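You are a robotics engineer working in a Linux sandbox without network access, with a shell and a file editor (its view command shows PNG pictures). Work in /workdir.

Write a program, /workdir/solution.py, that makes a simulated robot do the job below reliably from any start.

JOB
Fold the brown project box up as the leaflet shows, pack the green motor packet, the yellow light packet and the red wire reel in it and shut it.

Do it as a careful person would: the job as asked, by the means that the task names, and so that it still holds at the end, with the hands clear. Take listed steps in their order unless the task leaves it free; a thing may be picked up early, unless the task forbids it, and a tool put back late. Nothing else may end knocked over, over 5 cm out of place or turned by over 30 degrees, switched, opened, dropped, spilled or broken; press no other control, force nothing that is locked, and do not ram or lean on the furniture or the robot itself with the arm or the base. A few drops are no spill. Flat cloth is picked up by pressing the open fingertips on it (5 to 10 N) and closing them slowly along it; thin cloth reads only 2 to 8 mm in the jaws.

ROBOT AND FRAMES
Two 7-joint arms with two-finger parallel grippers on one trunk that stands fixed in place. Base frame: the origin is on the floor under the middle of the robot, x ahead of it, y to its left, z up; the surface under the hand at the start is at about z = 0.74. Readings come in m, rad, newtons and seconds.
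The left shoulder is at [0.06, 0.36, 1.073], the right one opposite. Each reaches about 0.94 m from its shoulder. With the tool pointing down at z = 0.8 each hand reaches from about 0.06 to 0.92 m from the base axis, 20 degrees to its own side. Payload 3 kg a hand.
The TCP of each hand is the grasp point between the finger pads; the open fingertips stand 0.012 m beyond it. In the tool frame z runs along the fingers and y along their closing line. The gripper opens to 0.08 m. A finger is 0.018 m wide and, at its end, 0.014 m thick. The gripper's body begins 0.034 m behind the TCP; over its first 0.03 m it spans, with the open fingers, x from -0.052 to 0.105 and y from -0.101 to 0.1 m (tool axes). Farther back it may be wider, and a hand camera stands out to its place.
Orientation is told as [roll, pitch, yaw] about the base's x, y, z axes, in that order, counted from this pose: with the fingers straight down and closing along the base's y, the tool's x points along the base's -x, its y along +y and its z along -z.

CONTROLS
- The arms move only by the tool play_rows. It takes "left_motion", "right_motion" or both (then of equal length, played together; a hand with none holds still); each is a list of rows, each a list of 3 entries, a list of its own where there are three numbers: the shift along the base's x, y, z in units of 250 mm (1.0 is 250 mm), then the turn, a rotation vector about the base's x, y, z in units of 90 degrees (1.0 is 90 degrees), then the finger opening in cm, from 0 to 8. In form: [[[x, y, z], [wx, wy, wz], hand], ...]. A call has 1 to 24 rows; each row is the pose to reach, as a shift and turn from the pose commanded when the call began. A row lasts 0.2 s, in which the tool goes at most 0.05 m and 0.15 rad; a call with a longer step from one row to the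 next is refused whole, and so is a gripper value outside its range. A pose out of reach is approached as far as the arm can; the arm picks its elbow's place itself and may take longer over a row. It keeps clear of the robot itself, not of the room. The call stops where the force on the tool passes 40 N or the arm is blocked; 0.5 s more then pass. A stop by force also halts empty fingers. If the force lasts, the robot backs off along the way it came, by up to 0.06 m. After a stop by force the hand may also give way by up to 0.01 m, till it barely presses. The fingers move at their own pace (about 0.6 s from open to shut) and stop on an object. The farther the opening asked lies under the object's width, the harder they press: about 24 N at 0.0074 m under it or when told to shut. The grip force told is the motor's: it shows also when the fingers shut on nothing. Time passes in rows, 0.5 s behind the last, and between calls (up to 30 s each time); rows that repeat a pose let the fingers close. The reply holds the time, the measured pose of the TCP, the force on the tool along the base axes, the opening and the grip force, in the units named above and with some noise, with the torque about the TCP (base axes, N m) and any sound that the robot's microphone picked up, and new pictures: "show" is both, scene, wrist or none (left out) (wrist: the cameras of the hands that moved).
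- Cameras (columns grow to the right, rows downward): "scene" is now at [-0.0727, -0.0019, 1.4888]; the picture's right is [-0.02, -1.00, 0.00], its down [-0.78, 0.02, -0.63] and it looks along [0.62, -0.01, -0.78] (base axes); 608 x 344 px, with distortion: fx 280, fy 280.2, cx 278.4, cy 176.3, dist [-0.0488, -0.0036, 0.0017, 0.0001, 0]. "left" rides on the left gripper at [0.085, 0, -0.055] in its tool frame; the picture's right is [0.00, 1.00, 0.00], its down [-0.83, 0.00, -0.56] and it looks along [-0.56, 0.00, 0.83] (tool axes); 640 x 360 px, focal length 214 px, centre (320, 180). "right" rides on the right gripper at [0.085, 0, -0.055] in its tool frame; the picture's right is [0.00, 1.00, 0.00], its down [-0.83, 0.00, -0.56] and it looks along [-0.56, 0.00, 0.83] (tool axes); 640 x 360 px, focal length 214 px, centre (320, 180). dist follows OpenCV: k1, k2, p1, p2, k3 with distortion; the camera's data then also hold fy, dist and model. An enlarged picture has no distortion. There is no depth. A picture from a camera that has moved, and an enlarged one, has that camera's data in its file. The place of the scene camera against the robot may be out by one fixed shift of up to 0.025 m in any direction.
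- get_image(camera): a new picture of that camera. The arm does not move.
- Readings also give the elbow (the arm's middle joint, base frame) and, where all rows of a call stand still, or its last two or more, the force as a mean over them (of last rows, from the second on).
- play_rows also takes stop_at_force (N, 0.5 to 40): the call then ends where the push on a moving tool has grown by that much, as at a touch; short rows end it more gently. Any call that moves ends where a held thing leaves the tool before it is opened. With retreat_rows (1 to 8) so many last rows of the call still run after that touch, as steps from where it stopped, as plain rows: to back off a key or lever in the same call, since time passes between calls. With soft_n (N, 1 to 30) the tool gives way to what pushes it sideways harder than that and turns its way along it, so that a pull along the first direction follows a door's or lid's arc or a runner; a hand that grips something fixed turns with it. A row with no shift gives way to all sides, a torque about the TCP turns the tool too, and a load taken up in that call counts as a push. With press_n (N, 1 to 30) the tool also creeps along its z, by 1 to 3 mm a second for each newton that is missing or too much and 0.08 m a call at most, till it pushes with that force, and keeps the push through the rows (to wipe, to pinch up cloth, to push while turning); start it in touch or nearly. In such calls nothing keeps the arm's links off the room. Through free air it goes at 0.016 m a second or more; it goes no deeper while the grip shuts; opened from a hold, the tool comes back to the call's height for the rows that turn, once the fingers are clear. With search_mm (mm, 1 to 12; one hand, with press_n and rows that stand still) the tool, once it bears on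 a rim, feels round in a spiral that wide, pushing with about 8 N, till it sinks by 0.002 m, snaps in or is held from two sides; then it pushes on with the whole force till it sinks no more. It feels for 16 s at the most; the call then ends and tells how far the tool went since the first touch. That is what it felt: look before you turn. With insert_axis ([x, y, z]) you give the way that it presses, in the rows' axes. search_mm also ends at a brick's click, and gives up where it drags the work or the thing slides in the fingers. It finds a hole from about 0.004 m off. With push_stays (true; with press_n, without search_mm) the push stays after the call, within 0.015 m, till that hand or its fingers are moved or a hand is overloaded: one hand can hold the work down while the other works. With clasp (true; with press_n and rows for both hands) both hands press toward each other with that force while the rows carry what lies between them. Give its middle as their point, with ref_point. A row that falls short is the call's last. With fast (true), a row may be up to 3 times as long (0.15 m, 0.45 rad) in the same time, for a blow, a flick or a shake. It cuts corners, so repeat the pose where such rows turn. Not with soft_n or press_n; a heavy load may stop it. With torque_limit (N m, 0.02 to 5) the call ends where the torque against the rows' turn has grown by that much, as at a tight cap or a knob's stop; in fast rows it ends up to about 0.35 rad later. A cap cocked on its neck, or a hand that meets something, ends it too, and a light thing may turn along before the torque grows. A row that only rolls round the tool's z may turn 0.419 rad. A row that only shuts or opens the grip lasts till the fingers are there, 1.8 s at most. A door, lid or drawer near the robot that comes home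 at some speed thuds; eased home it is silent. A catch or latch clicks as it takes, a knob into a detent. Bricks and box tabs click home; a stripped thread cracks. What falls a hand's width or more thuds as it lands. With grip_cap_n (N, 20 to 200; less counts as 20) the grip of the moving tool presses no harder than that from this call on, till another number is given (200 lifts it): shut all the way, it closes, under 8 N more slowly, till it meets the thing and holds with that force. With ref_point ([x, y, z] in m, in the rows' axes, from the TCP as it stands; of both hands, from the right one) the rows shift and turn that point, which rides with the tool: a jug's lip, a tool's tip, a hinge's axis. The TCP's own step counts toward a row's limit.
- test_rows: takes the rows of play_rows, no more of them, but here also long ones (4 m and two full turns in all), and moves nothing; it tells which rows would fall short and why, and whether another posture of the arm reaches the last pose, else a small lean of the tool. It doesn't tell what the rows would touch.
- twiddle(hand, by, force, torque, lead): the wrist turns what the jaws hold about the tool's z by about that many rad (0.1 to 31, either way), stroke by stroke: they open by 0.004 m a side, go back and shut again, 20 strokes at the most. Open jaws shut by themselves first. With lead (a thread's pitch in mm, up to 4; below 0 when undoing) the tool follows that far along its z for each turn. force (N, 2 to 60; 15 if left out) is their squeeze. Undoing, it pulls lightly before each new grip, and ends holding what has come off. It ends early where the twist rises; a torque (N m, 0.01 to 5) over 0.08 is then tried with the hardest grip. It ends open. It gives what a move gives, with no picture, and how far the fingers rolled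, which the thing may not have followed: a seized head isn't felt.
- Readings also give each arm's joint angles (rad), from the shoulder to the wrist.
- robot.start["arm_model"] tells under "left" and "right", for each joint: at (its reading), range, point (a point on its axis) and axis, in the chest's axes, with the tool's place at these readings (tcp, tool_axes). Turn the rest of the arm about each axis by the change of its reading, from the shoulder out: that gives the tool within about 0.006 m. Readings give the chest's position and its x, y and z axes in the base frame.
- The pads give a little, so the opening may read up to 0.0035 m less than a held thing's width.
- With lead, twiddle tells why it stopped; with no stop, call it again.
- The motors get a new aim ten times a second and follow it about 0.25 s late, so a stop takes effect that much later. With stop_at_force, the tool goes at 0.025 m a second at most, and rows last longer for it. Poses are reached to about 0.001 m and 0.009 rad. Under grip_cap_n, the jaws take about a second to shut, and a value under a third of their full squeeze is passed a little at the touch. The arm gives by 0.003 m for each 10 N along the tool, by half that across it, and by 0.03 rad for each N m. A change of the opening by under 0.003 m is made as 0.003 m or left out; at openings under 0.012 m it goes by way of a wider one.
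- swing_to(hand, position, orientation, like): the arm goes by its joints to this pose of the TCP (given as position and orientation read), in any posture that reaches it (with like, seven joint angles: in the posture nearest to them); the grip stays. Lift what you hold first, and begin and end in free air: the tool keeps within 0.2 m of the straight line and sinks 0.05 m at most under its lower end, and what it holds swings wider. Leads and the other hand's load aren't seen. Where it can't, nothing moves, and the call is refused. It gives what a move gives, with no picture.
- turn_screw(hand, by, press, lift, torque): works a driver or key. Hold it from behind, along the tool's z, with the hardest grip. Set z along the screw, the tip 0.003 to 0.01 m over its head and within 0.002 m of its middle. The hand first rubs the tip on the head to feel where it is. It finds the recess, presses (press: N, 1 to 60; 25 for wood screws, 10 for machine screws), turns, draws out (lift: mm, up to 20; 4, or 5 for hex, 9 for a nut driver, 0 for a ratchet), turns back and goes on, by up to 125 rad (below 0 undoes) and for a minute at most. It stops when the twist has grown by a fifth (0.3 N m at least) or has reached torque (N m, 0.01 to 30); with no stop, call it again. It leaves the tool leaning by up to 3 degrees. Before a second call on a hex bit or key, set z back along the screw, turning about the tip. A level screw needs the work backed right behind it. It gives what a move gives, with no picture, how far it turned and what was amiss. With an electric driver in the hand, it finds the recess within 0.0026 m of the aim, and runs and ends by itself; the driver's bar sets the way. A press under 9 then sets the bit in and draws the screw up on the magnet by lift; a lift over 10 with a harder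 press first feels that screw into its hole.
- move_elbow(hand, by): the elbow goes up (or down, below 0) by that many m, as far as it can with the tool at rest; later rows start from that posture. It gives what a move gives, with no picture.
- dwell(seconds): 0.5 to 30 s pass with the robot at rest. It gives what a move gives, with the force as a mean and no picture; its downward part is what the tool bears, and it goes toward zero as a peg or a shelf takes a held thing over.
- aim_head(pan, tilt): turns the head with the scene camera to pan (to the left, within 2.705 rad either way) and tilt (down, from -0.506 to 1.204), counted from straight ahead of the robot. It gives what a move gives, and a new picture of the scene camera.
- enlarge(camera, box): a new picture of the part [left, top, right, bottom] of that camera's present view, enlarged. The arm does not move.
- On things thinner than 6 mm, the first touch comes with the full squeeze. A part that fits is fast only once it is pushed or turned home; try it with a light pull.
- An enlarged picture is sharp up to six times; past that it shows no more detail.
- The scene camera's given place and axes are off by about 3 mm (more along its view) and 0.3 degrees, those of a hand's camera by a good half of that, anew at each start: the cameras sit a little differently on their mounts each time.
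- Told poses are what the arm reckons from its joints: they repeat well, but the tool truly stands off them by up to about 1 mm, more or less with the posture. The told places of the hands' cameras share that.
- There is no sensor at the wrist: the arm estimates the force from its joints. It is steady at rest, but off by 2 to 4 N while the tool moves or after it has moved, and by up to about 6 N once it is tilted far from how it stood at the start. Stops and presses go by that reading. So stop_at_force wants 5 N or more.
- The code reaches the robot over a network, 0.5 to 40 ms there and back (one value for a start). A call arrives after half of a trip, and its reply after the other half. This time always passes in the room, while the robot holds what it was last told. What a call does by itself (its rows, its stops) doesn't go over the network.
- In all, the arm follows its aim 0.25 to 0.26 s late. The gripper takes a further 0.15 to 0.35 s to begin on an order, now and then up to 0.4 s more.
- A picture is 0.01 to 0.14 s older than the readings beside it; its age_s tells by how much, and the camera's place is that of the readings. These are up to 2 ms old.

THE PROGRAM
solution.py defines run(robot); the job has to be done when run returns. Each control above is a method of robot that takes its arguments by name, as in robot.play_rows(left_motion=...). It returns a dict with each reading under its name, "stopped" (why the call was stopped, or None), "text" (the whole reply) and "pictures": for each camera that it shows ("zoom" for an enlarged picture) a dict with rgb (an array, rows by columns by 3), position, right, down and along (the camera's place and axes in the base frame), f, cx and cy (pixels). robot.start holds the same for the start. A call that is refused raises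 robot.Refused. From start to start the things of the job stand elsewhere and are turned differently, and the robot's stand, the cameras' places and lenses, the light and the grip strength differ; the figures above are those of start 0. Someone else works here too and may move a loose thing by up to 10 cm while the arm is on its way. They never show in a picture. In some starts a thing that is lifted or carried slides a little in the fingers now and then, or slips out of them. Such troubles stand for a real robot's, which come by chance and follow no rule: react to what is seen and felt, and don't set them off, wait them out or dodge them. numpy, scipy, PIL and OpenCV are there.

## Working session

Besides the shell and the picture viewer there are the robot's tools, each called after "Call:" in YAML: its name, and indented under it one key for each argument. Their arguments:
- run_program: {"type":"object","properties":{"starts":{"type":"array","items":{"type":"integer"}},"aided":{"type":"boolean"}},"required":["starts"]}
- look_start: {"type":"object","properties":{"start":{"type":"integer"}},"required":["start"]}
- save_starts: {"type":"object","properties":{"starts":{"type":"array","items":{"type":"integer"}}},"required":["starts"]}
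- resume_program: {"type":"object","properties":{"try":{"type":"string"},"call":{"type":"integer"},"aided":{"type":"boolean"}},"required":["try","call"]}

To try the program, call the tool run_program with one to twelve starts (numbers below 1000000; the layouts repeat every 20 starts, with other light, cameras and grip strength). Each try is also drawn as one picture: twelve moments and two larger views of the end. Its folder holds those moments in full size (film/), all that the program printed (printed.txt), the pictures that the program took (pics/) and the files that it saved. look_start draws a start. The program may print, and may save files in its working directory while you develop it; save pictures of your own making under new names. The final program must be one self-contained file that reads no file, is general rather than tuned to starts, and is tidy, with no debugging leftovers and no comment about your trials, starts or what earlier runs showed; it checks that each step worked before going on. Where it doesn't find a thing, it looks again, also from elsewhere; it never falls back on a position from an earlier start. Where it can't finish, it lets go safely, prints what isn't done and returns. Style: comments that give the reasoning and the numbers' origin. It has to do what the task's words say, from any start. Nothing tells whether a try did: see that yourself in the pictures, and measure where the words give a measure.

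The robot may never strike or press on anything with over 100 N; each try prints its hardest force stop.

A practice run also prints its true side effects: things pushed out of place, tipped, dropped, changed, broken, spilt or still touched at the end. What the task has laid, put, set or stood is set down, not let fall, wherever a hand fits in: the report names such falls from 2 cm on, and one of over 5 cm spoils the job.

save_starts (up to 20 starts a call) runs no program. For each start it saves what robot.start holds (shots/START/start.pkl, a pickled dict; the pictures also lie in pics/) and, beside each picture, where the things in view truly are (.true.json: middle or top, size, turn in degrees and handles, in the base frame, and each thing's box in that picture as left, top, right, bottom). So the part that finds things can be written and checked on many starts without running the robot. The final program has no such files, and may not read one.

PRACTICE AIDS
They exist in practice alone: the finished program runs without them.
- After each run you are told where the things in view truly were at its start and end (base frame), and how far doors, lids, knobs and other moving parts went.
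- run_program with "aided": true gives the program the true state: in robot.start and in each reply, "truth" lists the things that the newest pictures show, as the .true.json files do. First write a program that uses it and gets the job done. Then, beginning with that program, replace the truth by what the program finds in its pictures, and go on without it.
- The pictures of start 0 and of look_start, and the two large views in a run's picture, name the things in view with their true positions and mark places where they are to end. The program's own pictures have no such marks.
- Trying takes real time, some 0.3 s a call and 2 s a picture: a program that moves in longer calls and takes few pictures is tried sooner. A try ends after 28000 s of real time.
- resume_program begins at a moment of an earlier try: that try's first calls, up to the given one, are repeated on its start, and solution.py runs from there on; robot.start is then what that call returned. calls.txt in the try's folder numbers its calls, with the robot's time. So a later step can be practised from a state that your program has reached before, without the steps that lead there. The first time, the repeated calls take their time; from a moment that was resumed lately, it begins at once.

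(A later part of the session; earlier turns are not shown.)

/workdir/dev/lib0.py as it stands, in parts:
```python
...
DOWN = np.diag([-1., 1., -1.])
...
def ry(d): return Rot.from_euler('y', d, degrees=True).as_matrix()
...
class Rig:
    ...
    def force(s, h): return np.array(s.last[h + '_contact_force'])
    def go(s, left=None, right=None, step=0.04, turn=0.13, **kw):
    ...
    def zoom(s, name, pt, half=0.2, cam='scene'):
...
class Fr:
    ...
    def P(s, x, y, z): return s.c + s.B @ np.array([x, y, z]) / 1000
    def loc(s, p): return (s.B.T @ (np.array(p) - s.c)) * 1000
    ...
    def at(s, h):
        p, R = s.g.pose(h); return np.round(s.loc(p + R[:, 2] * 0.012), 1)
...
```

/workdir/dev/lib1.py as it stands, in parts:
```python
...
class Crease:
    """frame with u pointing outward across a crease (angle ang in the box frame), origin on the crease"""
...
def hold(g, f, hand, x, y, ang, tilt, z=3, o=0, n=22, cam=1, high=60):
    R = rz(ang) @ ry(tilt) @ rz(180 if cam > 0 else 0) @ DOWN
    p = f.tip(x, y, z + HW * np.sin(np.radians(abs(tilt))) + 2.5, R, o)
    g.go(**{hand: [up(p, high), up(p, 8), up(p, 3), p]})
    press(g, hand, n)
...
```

Call:
run_program:
  starts: [0]
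  aided: true

```text
start 0: the program ran to its end; ended at 53 s after 27 calls; force stops 0; side effects: hk box is still touched; picture: runs/016_start0/film.png
truly, at the start (base frame, m): brown project box middle [0.541, 0.001, 0.741], turned -74.0 degrees; green motor packet middle [0.624, 0.235, 0.75], turned -130.0 degrees; brown project box inside top [0.542, 0.002, 0.743], turned -74.0 degrees; yellow light packet middle [0.434, 0.17, 0.749], turned 28.0 degrees; red wire reel middle [0.583, -0.242, 0.75], turned 102.0 degrees; brown project box right back ear middle [0.646, -0.083, 0.741], turned to 0.0 degrees (shut 90.0, open 0.0); brown project box right side middle [0.571, -0.105, 0.741], turned to 0.0 degrees (shut 90.0, open 0.0); deck spacer middle [0.586, 0.52, 0.766], turned 90.0 degrees; brass thumb nut middle [0.526, 0.52, 0.754], turned 90.0 degrees; brown project box right lid wing middle [0.716, -0.052, 0.741], turned to 0.0 degrees (shut 90.0, open 0.0); brown project box left back ear middle [0.585, 0.129, 0.741], turned to 0.0 degrees (shut 90.0, open 0.0); brown project box right front ear middle [0.494, -0.127, 0.741], turned to -0.0 degrees (shut 90.0, open 0.0); rover battery middle [0.466, 0.527, 0.755], turned -90.0 degrees; brown project box left lid wing middle [0.661, 0.14, 0.741], turned to 0.0 degrees (shut 90.0, open 0.0); brown project box left side middle [0.51, 0.108, 0.741], turned to 0.0 degrees (shut 90.0, open 0.0); deck spacer middle [0.586, 0.57, 0.766], turned 90.0 degrees
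truly, at the end (base frame, m): brown project box middle [0.541, 0.002, 0.741], turned -74.0 degrees; green motor packet middle [0.624, 0.235, 0.75], turned -130.0 degrees; brown project box inside top [0.543, 0.003, 0.743], turned -74.0 degrees; yellow light packet middle [0.434, 0.17, 0.749], turned 28.0 degrees; red wire reel middle [0.583, -0.242, 0.75], turned 102.0 degrees; brown project box left side middle [0.511, 0.109, 0.742], turned to 0.3 degrees (shut 90.0, open 0.0); brown project box right side middle [0.571, -0.104, 0.742], turned to 2.3 degrees (shut 90.0, open 0.0); brown project box left back ear middle [0.586, 0.13, 0.742], turned to 0.1 degrees (shut 90.0, open 0.0); brown project box back wall middle [0.617, 0.023, 0.741], turned to 0.1 degrees (shut 90.0, open 0.0); brown project box right back ear middle [0.646, -0.083, 0.742], turned to 0.0 degrees (shut 90.0, open 0.0); brown project box left front ear middle [0.434, 0.087, 0.742], turned to -0.0 degrees (shut 90.0, open 0.0); brown project box right front ear middle [0.494, -0.126, 0.742], turned to -0.0 degrees (shut 90.0, open 0.0); brown project box front wall middle [0.466, -0.019, 0.742], turned to 0.0 degrees (shut 90.0, open 0.0); brown project box wall top middle [0.442, -0.026, 0.742], turned to -0.0 degrees (shut 90.0, open 0.0); brown project box left lid wing middle [0.662, 0.14, 0.742], turned to -0.0 degrees (shut 90.0, open 0.0); brown project box inner wall middle [0.419, -0.032, 0.742], turned to -0.0 degrees (shut 90.0, open 0.0)
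truly, parts that move: brown project box right back ear turns from 90 (shut) to 0 (open) degrees: 0 at the start, 0 to 0.1 on the way, 0 at the end; brown project box right side turns from 90 (shut) to 0 (open) degrees: 0 at the start, 0 to 2.3 on the way, 2.3 at the end; brown project box right lid wing turns from 90 (shut) to 0 (open) degrees: 0 at the start, 0 to 0 on the way, 0 at the end; brown project box left back ear turns from 90 (shut) to 0 (open) degrees: 0 at the start, 0 to 0.1 on the way, 0.1 at the end; brown project box right front ear turns from 90 (shut) to 0 (open) degrees: -0 at the start, -0 to -0 on the way, -0 at the end; brown project box left lid wing turns from 90 (shut) to 0 (open) degrees: 0 at the start, 0 to 0 on the way, -0 at the end; brown project box left side turns from 90 (shut) to 0 (open) degrees: 0 at the start, 0 to 0.3 on the way, 0.3 at the end; brown project box left front ear turns from 90 (shut) to 0 (open) degrees: -0 at the start, -0 to -0 on the way, -0 at the end
edge #8 box [-1  0  1] -74.0 0  L [-64.7  10.9   6.9] [-4 -4 21] R [90.3 -2.4  6.9] [ 9 -2  2]
lifted #9 box [-1  0  1] -74.0 0 RS=2 L [-64.9  11.1   6.9] [-4 -4 21] R [48.7 -2.  39.4] [0 0 4]
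off #10 box [-1  0  1] -74.0 0 RS=2 L [-64.9  11.1   6.9] [-3 -2 20] R [77.9 -2.7 78.7] [-1  0  1]
over #12 box [-1  0  1] -74.0 0 RS=2 L [-64.7  11.2   6.9] [-3 -2 21] R [64.7 -0.5  9.1] [0 0 0]
flat #13 box [-1  0  1] -74.0 0 RS=2 L [-64.7  11.3   6.9] [-3 -2 21] R [65.   0.   7.5] [0 0 7]
back #15 box [-1  0  1] -74.0 0 RS=2 L [-64.7  11.3   6.9] [-3 -2 21] R [137.8  -0.4  52. ] [1 2 0]
rev70 #20 box [-1  0  1] -74.0 0 RS=2 L [-64.8  11.5   6.7] [-3 -3 21] R [90.   0.2 31.2] [-1 -1  1]
  free #21 box [-1  0  1] -74.0 0 RS=2 L [-64.8  11.5   6.7] [-3 -3 21] R [59.   0.7 31. ] [-1 -2  2]
rev50 #23 box [-1  0  1] -74.0 0 RS=2 L [-64.8  11.6   6.7] [-3 -3 21] R [100.9   0.3  25.8] [-1  0  2]
  free #24 box [-1  0  1] -74.0 0 RS=2 L [-64.8  11.6   6.7] [-3 -3 21] R [59.3  0.1 31.2] [-1 -1  0]
rev30 #26 box [-1  0  1] -74.0 0 RS=2 L [-64.8  11.6   6.7] [-1 -3 23] R [108.8  -0.1  16.8] [-1 -1  2]
  free #27 box [-1  0  1] -74.0 0 RS=2 L [-64.8  11.7   6.7] [-1 -4 23] R [59.7 -0.  30.7] [-2  1  1]
```

```bash
cd /workdir; ls; ls dev runs; cat dev/lib0.py dev/lib1.py dev/e5.py
```

```text
dev
pics
runs
shots
solution.py
start0
dev:
e1.py
e2.py
e3.py
e4.py
e5.py
lib0.py
lib1.py
mont.py

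runs:
002_start0
003_start0
004_start0
005_start0
006_start0
007_start0
008_start0
009_start0
010_start0
011_start0
012_start0
013_start0
014_start0
015_start0
016_start0
import numpy as np, pickle
from scipy.spatial.transform import Rotation as Rot
from PIL import Image
np.set_printoptions(precision=4, suppress=True, linewidth=200)
DOWN = np.diag([-1., 1., -1.])
def rx(d): return Rot.from_euler('x', d, degrees=True).as_matrix()
def ry(d): return Rot.from_euler('y', d, degrees=True).as_matrix()
def rz(d): return Rot.from_euler('z', d, degrees=True).as_matrix()
def rv(R): return Rot.from_matrix(R).as_rotvec()
def mv(v): return Rot.from_rotvec(v).as_matrix()
class Quit(Exception): pass
def run(robot):
    g = Rig(robot); f = Fr(g)
    try: main(robot, g, f)
    except Quit:
        g.zoom('zq', f.P(0, 0, 30), 0.25); f.rep('quit')
class Rig:
    strict = True
    def __init__(s, robot):
        s.robot = robot; s.last = robot.start; s.cmd = {}; s.n = 0; s.truth = {}
        for h in ('left', 'right'):
            p, R = s.pose(h); s.cmd[h] = (p, R, s.last[h + '_opening'])
        s.note(robot.start)
    def note(s, r):
        for t in r.get('truth', []) or []: s.truth[t['name'].replace('brown project box', 'box')] = t
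        s.seen = [t['name'].replace('brown project box', 'box') for t in r.get('truth', []) or []]
    def pose(s, h):
        return np.array(s.last[h + '_position']), Rot.from_euler('xyz', s.last[h + '_orientation']).as_matrix() @ DOWN
    def force(s, h): return np.array(s.last[h + '_contact_force'])
    def go(s, left=None, right=None, step=0.04, turn=0.13, **kw):
        ways = {h: (w if isinstance(w, list) else [w]) for h, w in (('left', left), ('right', right)) if w is not None}
        n = max(len(w) for w in ways.values())
        cur = {h: s.cmd[h] for h in ways}; rows = {h: [] for h in ways}
        for i in range(n):
            nxt = {h: w[min(i, len(w) - 1)] for h, w in ways.items()}
            k = max(max(int(np.ceil(np.linalg.norm(nxt[h][0] - cur[h][0]) / step)), int(np.ceil(np.linalg.norm(rv(nxt[h][1] @ cur[h][1].T)) / turn)), 1) for h in ways)
            for h in ways:
                w = rv(nxt[h][1] @ cur[h][1].T)
                for j in range(1, k + 1):
                    rows[h].append((cur[h][0] + (nxt[h][0] - cur[h][0]) * j / k, mv(w * j / k) @ cur[h][1], nxt[h][2]))
            cur = nxt
        N = len(next(iter(rows.values())))
        for a in range(0, N, 24):
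            args = {}
            for h in rows:
                p0, R0, _ = s.cmd[h]
                args[h + '_motion'] = [[((p - p0) / 0.25).tolist(), (rv(R @ R0.T) / (np.pi / 2)).tolist(), float(np.clip(g * 100, 0, 8))] for p, R, g in rows[h][a:a + 24]]
            s.last = r = s.robot.play_rows(**args, **kw); s.note(r); s.n += 1
            for h in rows: s.cmd[h] = rows[h][a:a + 24][-1]
            if r['stopped']:
                print('STOP', r['stopped'][:130])
                if 'stop_at_force' not in kw and s.strict: raise Quit()
                for h in rows: s.cmd[h] = (*s.pose(h), s.cmd[h][2])
                return r
        return r
    def zoom(s, name, pt, half=0.2, cam='scene'):
        if not hasattr(s,'scene'):
            pics = s.robot.start.get('pictures') or {}
            if 'scene' not in pics:
                r = s.robot.get_image(camera='scene'); pics = r['pictures']; s.note(r); s.n += 1
            s.scene = pics['scene']
        c = s.scene
        d = np.array(pt) - c['position']; z = d @ c['along']
        u = c['cx'] + c['f'] * d @ c['right'] / z; v = c['cy'] + c['f'] * d @ c['down'] / z
        w = c['f'] * half / z; hh = w * 346 / 608
        r = s.robot.enlarge(camera=cam, box=[int(u - w), int(v - hh), int(u + w), int(v + hh)]); s.n += 1
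        s.note(r)
        Image.fromarray(r['pictures']['zoom']['rgb']).save(name + '.png')
        return r
    def box(s):
        if 'box' not in s.truth: s.note(s.robot.get_image(camera='scene')); s.n += 1
        b = s.truth['box']
        return np.array([b['centre'][0], b['centre'][1], 0.74]), rz(b['yaw'])
    def report(s, tag):
        b = s.truth['box']
        print(tag, 'n', s.n, 'box', b['centre'], b['yaw'], b['tilt'], {n[4:]: s.truth[n]['now'] for n in s.seen if 'now' in s.truth[n] and abs(s.truth[n]['now']) > 0.5},
              'FL', s.force('left'), 'FR', s.force('right'))
class Fr:
    def __init__(s, g): s.g = g; s.c, s.B = g.box()
    def P(s, x, y, z): return s.c + s.B @ np.array([x, y, z]) / 1000
    def loc(s, p): return (s.B.T @ (np.array(p) - s.c)) * 1000
    def tip(s, x, y, z, R, o=0): return (s.P(x, y, z) - (s.B @ R)[:, 2] * 0.012, s.B @ R, o / 1000)
    def at(s, h):
        p, R = s.g.pose(h); return np.round(s.loc(p + R[:, 2] * 0.012), 1)
    def rep(s, tag):
        g = s.g; b = g.truth['box']
        ab = lambda n: ''.join(w[0].upper() if w not in ('lid',) else 'Li' for w in n.split()[1:])
        print(tag, '#%d' % g.n, 'box', np.round(s.loc(b['centre'])).astype(int), b['yaw'], b['tilt'], ' '.join('%s=%.0f' % (ab(n), g.truth[n]['now']) for n in sorted(g.seen) if 'now' in g.truth[n] and abs(g.truth[n]['now']) > 0.5),
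              'L', s.at('left'), np.round(s.B.T @ g.force('left')).astype(int), 'R', s.at('right'), np.round(s.B.T @ g.force('right')).astype(int))
HW = 8.7
class Crease:
    """frame with u pointing outward across a crease (angle ang in the box frame), origin on the crease"""
    def __init__(s, f, ang, x, y):
        s.f = f; s.Q = rz(ang); s.o = np.array([x, y, 0.])
    def pt(s, u, t, z): return s.o + s.Q @ np.array([u, t, z])
    def push(s, u, z, tilt=0, t=0, o=0, cam=-1):
        # leading edge of the shut fingertips at (u, z); wrist leaning outward; cam=+1 camera outward
        R = s.Q @ ry(tilt) @ rz(180 if cam > 0 else 0) @ DOWN
        return s.f.tip(*(s.pt(u, t, z) + cam * HW * R[:, 0]), R, o)
    def on(s, a, r, tilt, t=0, cam=-1):
        extra = 2 * HW * max(0, np.sin(np.radians(a - 180 + tilt)))
        a = np.radians(a); n = 1.5 + extra
        return s.push(r * np.cos(a) + n * np.sin(a), 1.5 + r * np.sin(a) - n * np.cos(a), tilt, t, cam=cam)
    def pad(s, u, z, t=0, lean=20, roll=4, o=80, cam=1):
        # low corner of the outer finger's pad at (u, t, z); lean>0: wrist toward -t; cam=+1: camera toward -t
        R = s.Q @ ry(roll) @ rx(lean) @ rz(90 * cam) @ DOWN
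        out = R[:, 1] * np.sign(R[:, 1] @ s.Q[:, 0]); low = R[:, 0] * -np.sign(R[2, 0]) * (abs(lean) > 1)
        return s.f.tip(*(s.pt(u, t, z) - out * o / 2 - low * HW), R, o)
    def dir(s, u, z): return (s.f.B @ s.Q @ np.array([u, 0, z])).tolist()
def up(p, dz): return (p[0] + [0, 0, dz / 1000], p[1], p[2])
def sync(g, hand): g.cmd[hand] = (*g.pose(hand), g.cmd[hand][2])
def press(g, hand, n=22):
    g.go(**{hand: [g.cmd[hand]] * 6}, press_n=7, insert_axis=[0, 0, -1]); sync(g, hand)
    g.go(**{hand: [g.cmd[hand]] * 6}, press_n=n, push_stays=True, insert_axis=[0, 0, -1]); sync(g, hand)
def hold(g, f, hand, x, y, ang, tilt, z=3, o=0, n=22, cam=1, high=60):
    R = rz(ang) @ ry(tilt) @ rz(180 if cam > 0 else 0) @ DOWN
    p = f.tip(x, y, z + HW * np.sin(np.radians(abs(tilt))) + 2.5, R, o)
    g.go(**{hand: [up(p, high), up(p, 8), up(p, 3), p]})
    press(g, hand, n)
def lift(g, f, hand, c, L, top, n=9, high=50, **k):
    g.go(**{hand: [c.pad(L + 8, high, **k), c.pad(L + 8, 8, **k), c.pad(L + 8, 4, **k)]})
    g.go(**{hand: [c.pad(L + 6, 0.7, **k), c.pad(L + 1, 0.7, **k)]}, step=0.002)
    g.go(**{hand: [g.cmd[hand]] * 6}, press_n=n, insert_axis=c.dir(-1, 0)); f.rep('edge')
    sync(g, hand)
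    p0 = g.cmd[hand]
    rows = []
    for a in np.radians(np.linspace(0, top, 15)[1:]):
        rows.append((p0[0] + np.array(c.dir(L * (np.cos(a) - 1), L * np.sin(a))) / 1000, p0[1], p0[2]))
    g.go(**{hand: rows}, press_n=n, insert_axis=c.dir(-1, 0)); f.rep('lifted')
    sync(g, hand)
def shift(p, d): return (p[0] + np.array(d) / 1000, p[1], p[2])
def overbend(g, f, hand, c, L, last=172, t=0, flat=True):
    r = L - 9
    g.go(**{hand: [c.push(L + 12, 60, 30, t), c.push(L + 12, 14, 30, t), c.push(L + 6, 10.5, 30, t)]})
    g.go(**{hand: [c.on(a, r, 30, t) for a in np.linspace(30, last, 18)]}, step=0.008); f.rep('over')
    if flat:
        g.go(**{hand: [g.cmd[hand]] * 6}, press_n=8, insert_axis=[0, 0, -1]); sync(g, hand); f.rep('flat')
def letgo(g, f, hand, c, L, t=0, last=160):
    g.go(**{hand: [c.on(a, L - 7, 30, t) for a in np.arange(last, 55, -20)] + [c.push(L, 60, 30, t)]}, step=0.012); f.rep('back')
def main(robot, g, f):
    tip = f.tip
    c = Crease(f, 0, 89, 0)
    g.go(right=c.pad(50, 100), left=tip(-65, 0, 120, ry(-30) @ DOWN))
    hold(g, f, 'left', -65, 10, 180, 28)
    g.zoom('a0', f.P(0, 0, 30), 0.25)
    lift(g, f, 'right', c, 42, 50, t=-10)
    g.go(right=[shift(g.cmd['right'], c.dir(20, 0)), shift(g.cmd['right'], c.dir(30, 40))]); f.rep('off')
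    overbend(g, f, 'right', c, 42)
    g.zoom('a1', f.P(0, 0, 30), 0.25)
    letgo(g, f, 'right', c, 42)
    g.zoom('a2', f.P(0, 0, 30), 0.25)
    # reverse bending
    R = rz(180) @ DOWN
    g.go(right=tip(140, 0, 70, R))
    for a in (70, 50, 30):
        g.go(right=[tip(60, 0, 70, R), tip(60, 0, 35, R)])
        way = [tip(89 + 35 * np.cos(b) - 1.5 * np.sin(b) - HW, 0, 1.5 + 35 * np.sin(b) + 1.5 * np.cos(b), R) for b in np.radians(np.arange(90, a - 1, -10))]
        g.go(right=way, step=0.01); f.rep(f'rev{a}')
        g.go(right=way[::-1] + [tip(60, 0, 35, R)], step=0.01); f.rep(f'  free')
```

View /workdir/start0/pics/000_scene.png

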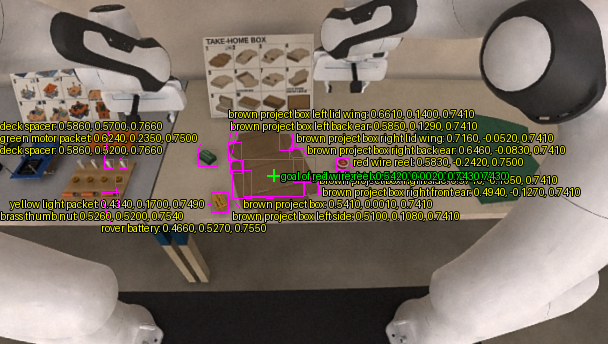

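```bash
cd /workdir; cat runs/016_start0/printed.txt; ls runs/016_start0 runs/002_start0 runs/002_start0/pics pics; cat runs/016_start0/calls.txt | cut -c1-200 | head -30
```

```text
edge #8 box [-1  0  1] -74.0 0  L [-64.7  10.9   6.9] [-4 -4 21] R [90.3 -2.4  6.9] [ 9 -2  2]
lifted #9 box [-1  0  1] -74.0 0 RS=2 L [-64.9  11.1   6.9] [-4 -4 21] R [48.7 -2.  39.4] [0 0 4]
off #10 box [-1  0  1] -74.0 0 RS=2 L [-64.9  11.1   6.9] [-3 -2 20] R [77.9 -2.7 78.7] [-1  0  1]
over #12 box [-1  0  1] -74.0 0 RS=2 L [-64.7  11.2   6.9] [-3 -2 21] R [64.7 -0.5  9.1] [0 0 0]
flat #13 box [-1  0  1] -74.0 0 RS=2 L [-64.7  11.3   6.9] [-3 -2 21] R [65.   0.   7.5] [0 0 7]
back #15 box [-1  0  1] -74.0 0 RS=2 L [-64.7  11.3   6.9] [-3 -2 21] R [137.8  -0.4  52. ] [1 2 0]
rev70 #20 box [-1  0  1] -74.0 0 RS=2 L [-64.8  11.5   6.7] [-3 -3 21] R [90.   0.2 31.2] [-1 -1  1]
  free #21 box [-1  0  1] -74.0 0 RS=2 L [-64.8  11.5   6.7] [-3 -3 21] R [59.   0.7 31. ] [-1 -2  2]
rev50 #23 box [-1  0  1] -74.0 0 RS=2 L [-64.8  11.6   6.7] [-3 -3 21] R [100.9   0.3  25.8] [-1  0  2]
  free #24 box [-1  0  1] -74.0 0 RS=2 L [-64.8  11.6   6.7] [-3 -3 21] R [59.3  0.1 31.2] [-1 -1  0]
rev30 #26 box [-1  0  1] -74.0 0 RS=2 L [-64.8  11.6   6.7] [-1 -3 23] R [108.8  -0.1  16.8] [-1 -1  2]
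  free #27 box [-1  0  1] -74.0 0 RS=2 L [-64.8  11.7   6.7] [-1 -4 23] R [59.7 -0.  30.7] [-2  1  1]
pics:
all.png
blank.png
leaf.png
leaf4.png
m.png

runs/002_start0:
blank.png
calls.txt
film
film.png
l1.png
l2.png
l3.png
l4.png
leaf.png
pics
printed.txt
solution.py

runs/002_start0/pics:
000_left.json
000_left.png
000_right.json
000_right.png
000_scene.json
000_scene.png
001_zoom.json
001_zoom.png
002_zoom.json
002_zoom.png
003_zoom.json
003_zoom.png
004_zoom.json
004_zoom.png
005_zoom.json
005_zoom.png
006_zoom.json
006_zoom.png

runs/016_start0:
a0.png
a1.png
a2.png
calls.txt
film
film.png
pics
printed.txt
solution.py
1 2.7 s play_rows
2 4.5 s play_rows
3 6.2 s play_rows
4 7.9 s play_rows
5 7.9 s enlarge
6 9.6 s play_rows
7 11.2 s play_rows
8 13.0 s play_rows
9 16.3 s play_rows
10 17.4 s play_rows
11 21.3 s play_rows
12 25.8 s play_rows
13 27.5 s play_rows
14 27.6 s enlarge
15 31.0 s play_rows
16 31.1 s enlarge
17 36.5 s play_rows
18 37.4 s play_rows
19 39.3 s play_rows
20 41.3 s play_rows
21 42.9 s play_rows
22 43.9 s play_rows
23 45.6 s play_rows
24 47.5 s play_rows
25 48.6 s play_rows
26 50.7 s play_rows
27 53.0 s play_rows
```

View /workdir/pics/leaf4.png

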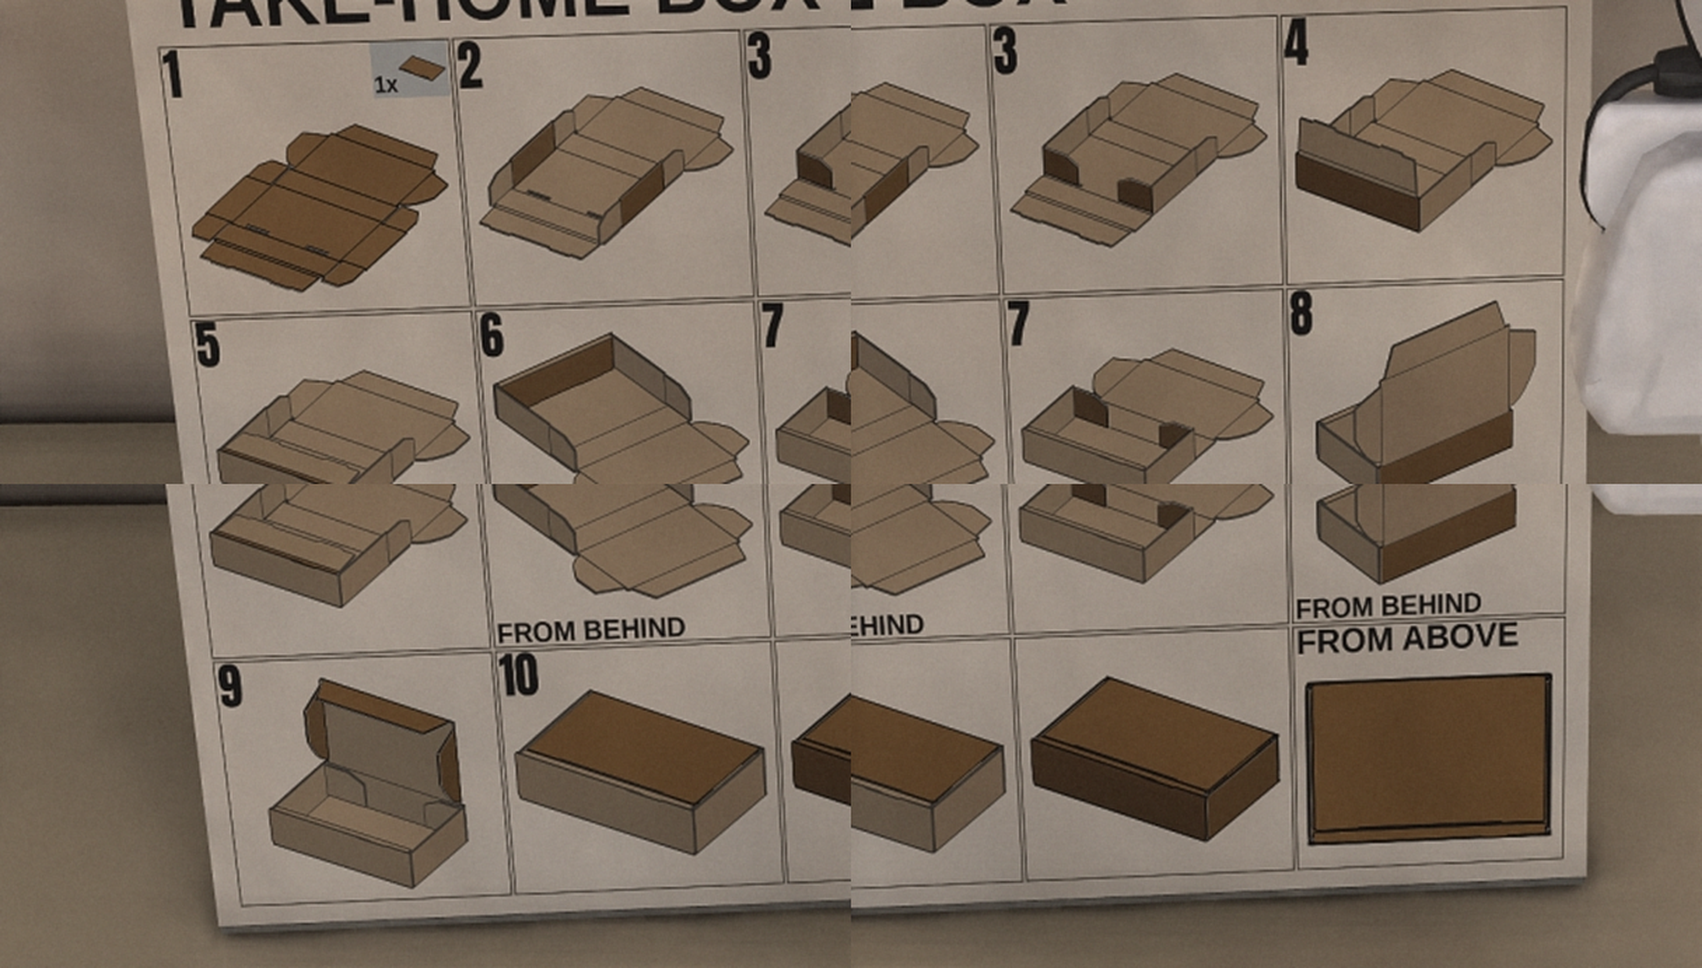

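View /workdir/pics/blank.png

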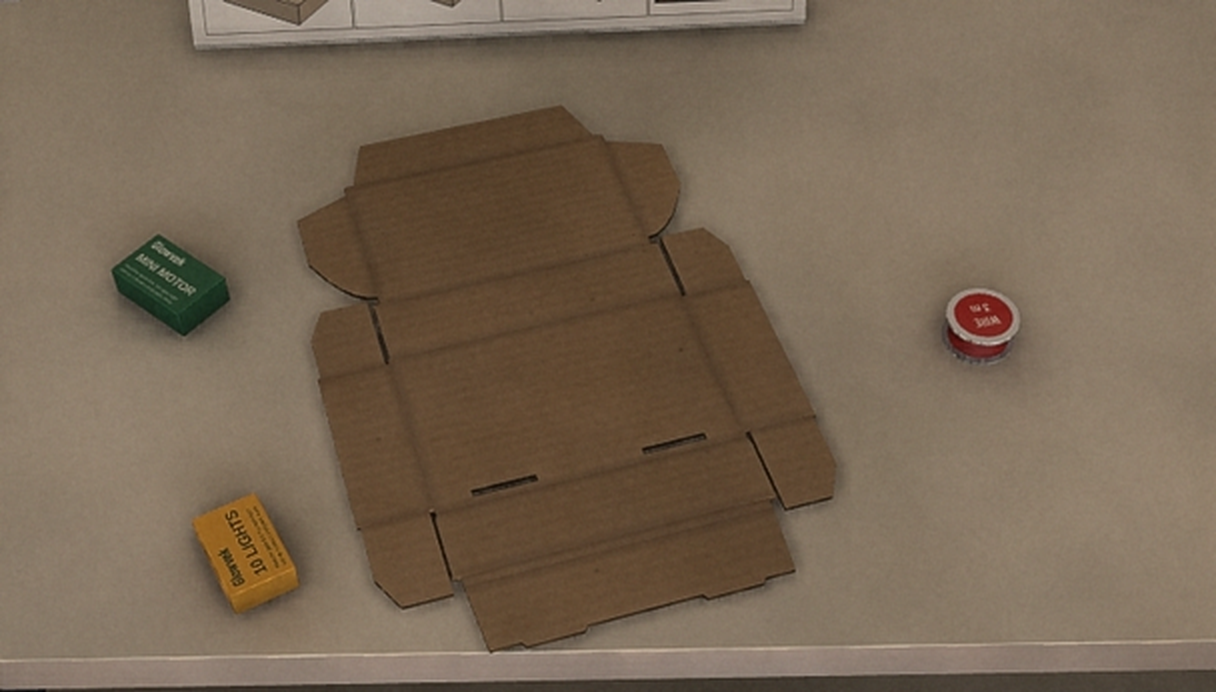

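```bash
cd /workdir; cat runs/010_start0/printed.txt; sed -n '/^def main/,$p' runs/010_start0/solution.py; cat shots/0/*.true.json | head -c 3000
```

```text
held #4 box [0 0 1] -74.0 0  L [-74.4   0.3   7.4] [-3 -5 26] R [109.9  -0.5  10.7] [-1  0  1]
in #6 box [0 0 1] -74.0 0  L [-74.4   0.4   7.4] [-3 -5 24] R [91.4 -0.4  7. ] [5 2 2]
dz4 #7 box [0 0 1] -74.0 0 RS=4 L [-74.4   0.4   7.4] [-3 -5 24] R [90.8 -0.2 10.1] [7 0 1]
dz8 #8 box [0 0 2] -74.0 0 RS=8 L [-74.6   0.4   7.4] [-3 -5 24] R [90.4 -0.7 13.8] [10 -1  1]
dz12 #9 box [-1 -1  2] -74.0 0 RS=14 L [-75.1   0.3   7.2] [-4 -4 24] R [88.9 -0.8 17.4] [12  0  0]
dz16 #10 box [-1 -1  1] -74.0 0 LS=1 RS=22 L [-75.3   0.5   7.2] [-4 -4 24] R [87.1 -0.8 22.8] [12 -3  3]
dz20 #11 box [-2  1  1] -74.0 0 LS=1 RS=29 L [-75.6   0.6   7.2] [-5 -4 24] R [84.4 -0.3 27.4] [12  0  4]
dz24 #12 box [-2  1  1] -74.0 0 LS=1 RS=37 L [-75.6   0.6   7.2] [-5 -4 24] R [81.2 -0.5 32.3] [12 -1  8]
dz27 #13 box [-2  1  1] -74.0 0 LS=1 RS=47 L [-75.8   0.7   7.4] [-5 -4 24] R [76.1 -0.3 37.5] [13 -3 10]
x140 #15 box [-2  1  1] -74.0 0 LS=1 RS=20 L [-75.8   0.8   7.4] [-6 -5 25] R [100.2  -1.   28.1] [0 0 3]
x100 #16 box [-2  1  1] -74.0 0 LS=1 RS=20 L [-75.7   0.9   7.4] [-4 -4 24] R [60.2 -1.2 28.1] [-2  0  1]
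x140 #17 box [-2  1  1] -74.0 0 LS=1 RS=20 L [-75.7   0.9   7.4] [-4 -4 24] R [100.1  -1.2  27.8] [-2  1  1]
x91 #18 box [-2  1  1] -74.0 0 LS=1 RS=20 L [-75.6   1.    7.4] [-4 -4 24] R [51.6 -1.  28. ] [0 1 2]
x140 #19 box [-2  1  1] -74.0 0 LS=1 RS=20 L [-75.6   1.    7.4] [-4 -3 24] R [100.   -0.8  28.3] [-1 -1  2]
x85 #20 box [-2  1  1] -74.0 0 LS=1 RS=20 L [-75.5   1.    7.4] [-3 -3 26] R [45.4 -0.3 28. ] [-2 -1  2]
x140 #21 box [-1  0  1] -74.0 0 LS=1 RS=20 L [-75.4   1.1   7.4] [-3 -3 26] R [99.9 -0.9 28.7] [-1 -1  1]
x90 #23 box [-1  0  1] -74.0 0 LS=1 RS=20 L [-75.3   1.1   7.4] [-2 -2 25] R [90.5 -1.2 22.3] [0 1 0]
x140 #24 box [-1  0  1] -74.0 0 LS=1 RS=20 L [-75.3   1.1   7.4] [-3 -3 26] R [139.9  -0.9  23. ] [-1  0  0]
x80 #25 box [-1  0  1] -74.0 0 LS=1 RS=20 L [-75.3   1.1   7.4] [-3 -3 26] R [79.9 -1.2 22.2] [ 0 -2  2]
x140 #26 box [-1  0  1] -74.0 0 LS=1 RS=20 L [-75.2   1.1   7.4] [-3 -2 26] R [140.   -0.6  23.1] [-1 -1  1]
x72 #27 box [-1  0  1] -74.0 0 LS=1 RS=20 L [-75.2   1.2   7.5] [-2 -3 26] R [72.1 -0.7 22.7] [ 0  0 -1]
x140 #28 box [-1  0  1] -74.0 0 LS=1 RS=20 L [-75.2   1.2   7.5] [-3 -2 26] R [140.3  -1.1  22.5] [ 0 -2  0]
x65 #29 box [-1  0  1] -74.0 0 LS=1 RS=20 L [-75.2   1.2   7.5] [-2 -2 25] R [65.1 -0.4 22. ] [1 0 0]
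x140 #30 box [-1  0  1] -74.0 0 LS=1 RS=20 L [-75.2   1.2   7.5] [-3 -2 26] R [139.5  -0.9  22.5] [ 0 -1  0]
  later #30 box [-1  0  1] -74.0 0 LS=1 RS=20 L [-75.2   1.2   7.5] [-3 -2 26] R [139.5  -0.9  22.5] [ 0 -1  0]cat: 'shots/0/*.true.json': No such file or directory
```

```bash
cd /workdir/dev; cat > e6.py <<'EOF'
def main(robot, g, f):
    tip = f.tip
    c = Crease(f, 0, 89, 0)
    g.go(right=c.pad(50, 100), left=tip(-65, 0, 120, ry(-30) @ DOWN))
    hold(g, f, 'left', -65, 0, 180, 28)
    g.zoom('a0', f.P(0, 0, 30), 0.25)
    L = 42
    for lean, roll, o, z, d in [(20, 4, 80, 0.6, 3), (20, 4, 80, 0.6, 5), (20, 2.5, 80, 0.2, 3), (20, 2.5, 80, 0.2, 5), (20, 2.5, 80, -0.5, 4), (0, 2.5, 80, 0.2, 4), (8, 2.5, 80, 0.2, 4), (30, 2.5, 80, 0.2, 4), (20, 2.5, 80, 0.2, 2),
                                (20, 0, -30, 0, 4), (0, 0, -30, 0, 4), (20, -3, -30, 0, 4)]:
        def pad(u, z):
            p = c.pad(u, z, lean=lean, roll=roll, o=o); return (p[0], p[1], max(p[2], 0))
        g.go(right=[pad(L + 8, 15), pad(L + 8, 3)])
        g.go(right=[pad(L + 4, z), pad(L + 2, z), pad(L - d, z)], step=0.002)
        a0 = f.at('right'); s = 'lean %g roll %g o %g z %g d %g: at %s F %s' % (lean, roll, o, z, d, a0[[0, 2]], np.round(f.B.T @ g.force('right'))[[0, 2]])
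        for dz in (3.5, 7):
            g.go(right=pad(L - d - dz / 7, z + dz), step=0.002)
            s += ' | dz %.1f a %.1f F %s' % ((f.at('right') - a0)[2], g.truth['box right side']['now'], np.round(f.B.T @ g.force('right'))[[0, 2]])
        b = f.loc(g.truth['box']['centre'])
        g.go(right=[pad(L + 8, z + 8), pad(L + 8, 15)], step=0.01)
        print(s, 'bx', np.round(b[0]), 'rest', g.truth['box right side']['now'])
        f.c[:2] = g.truth['box']['centre'][:2]
EOF
cat lib0.py lib1.py e6.py > ../solution.py; ls ../shots/0 ../shots/0/pics; cat ../shots/0/pics/*scene*.true.json | head -c 1500
```

```text
../shots/0:
pics
start.pkl

../shots/0/pics:
000_left.json
000_left.png
000_left.true.json
000_right.json
000_right.png
000_right.true.json
000_scene.json
000_scene.png
000_scene.true.json
{"time_s": 0.0, "things": [{"name": "brown project box", "centre": [0.541, 0.001, 0.741], "size": [0.178, 0.113, 0.003], "yaw": -74.0, "tilt": 0, "foot_top_z": [0.74, 0.743], "box": [243, 159, 303, 196]}, {"name": "green motor packet", "centre": [0.624, 0.235, 0.75], "size": [0.058, 0.038, 0.02], "yaw": -130.0, "tilt": 0, "foot_top_z": [0.74, 0.76], "box": [198, 149, 217, 166]}, {"name": "brown project box inside", "top": [0.542, 0.002, 0.743], "size": [0.151, 0.076], "yaw": -74.0}, {"name": "yellow light packet", "centre": [0.434, 0.17, 0.749], "size": [0.055, 0.036, 0.018], "yaw": 28.0, "tilt": 0, "foot_top_z": [0.74, 0.758], "box": [211, 192, 228, 212]}, {"name": "red wire reel", "centre": [0.583, -0.242, 0.75], "size": [0.042, 0.042, 0.02], "yaw": 102.0, "tilt": 0, "foot_top_z": [0.74, 0.76], "box": [336, 158, 349, 170]}, {"name": "brown project box right back ear", "centre": [0.646, -0.083, 0.741], "handles": [[0.662, -0.074, 0.741]], "moves": "turns", "axis": [0.28, -0.96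, 0.0], "pivot": [0.622, -0.091, 0.741], "now": 0.0, "shut_open": [90.0, 0.0], "box": [289, 148, 303, 159]}, {"name": "brown project box right side", "centre": [0.571, -0.105, 0.741], "moves": "turns", "axis": [-0.96, -0.28, 0.0], "pivot": [0.565, -0.084, 0.741], "now": 0.0, "shut_open": [90.0, 0.0], "box": [293, 157, 315, 182]}, {"name": "deck spacer", "centre": [0.586, 0.52, 0.766], "size": [0.013, 0.013, 0.036], "yaw": 90.0, "tilt": 0, "foot_top_z": [0.748, 0.784], "box": [119, 159, 127, 168]}, {"nam
```

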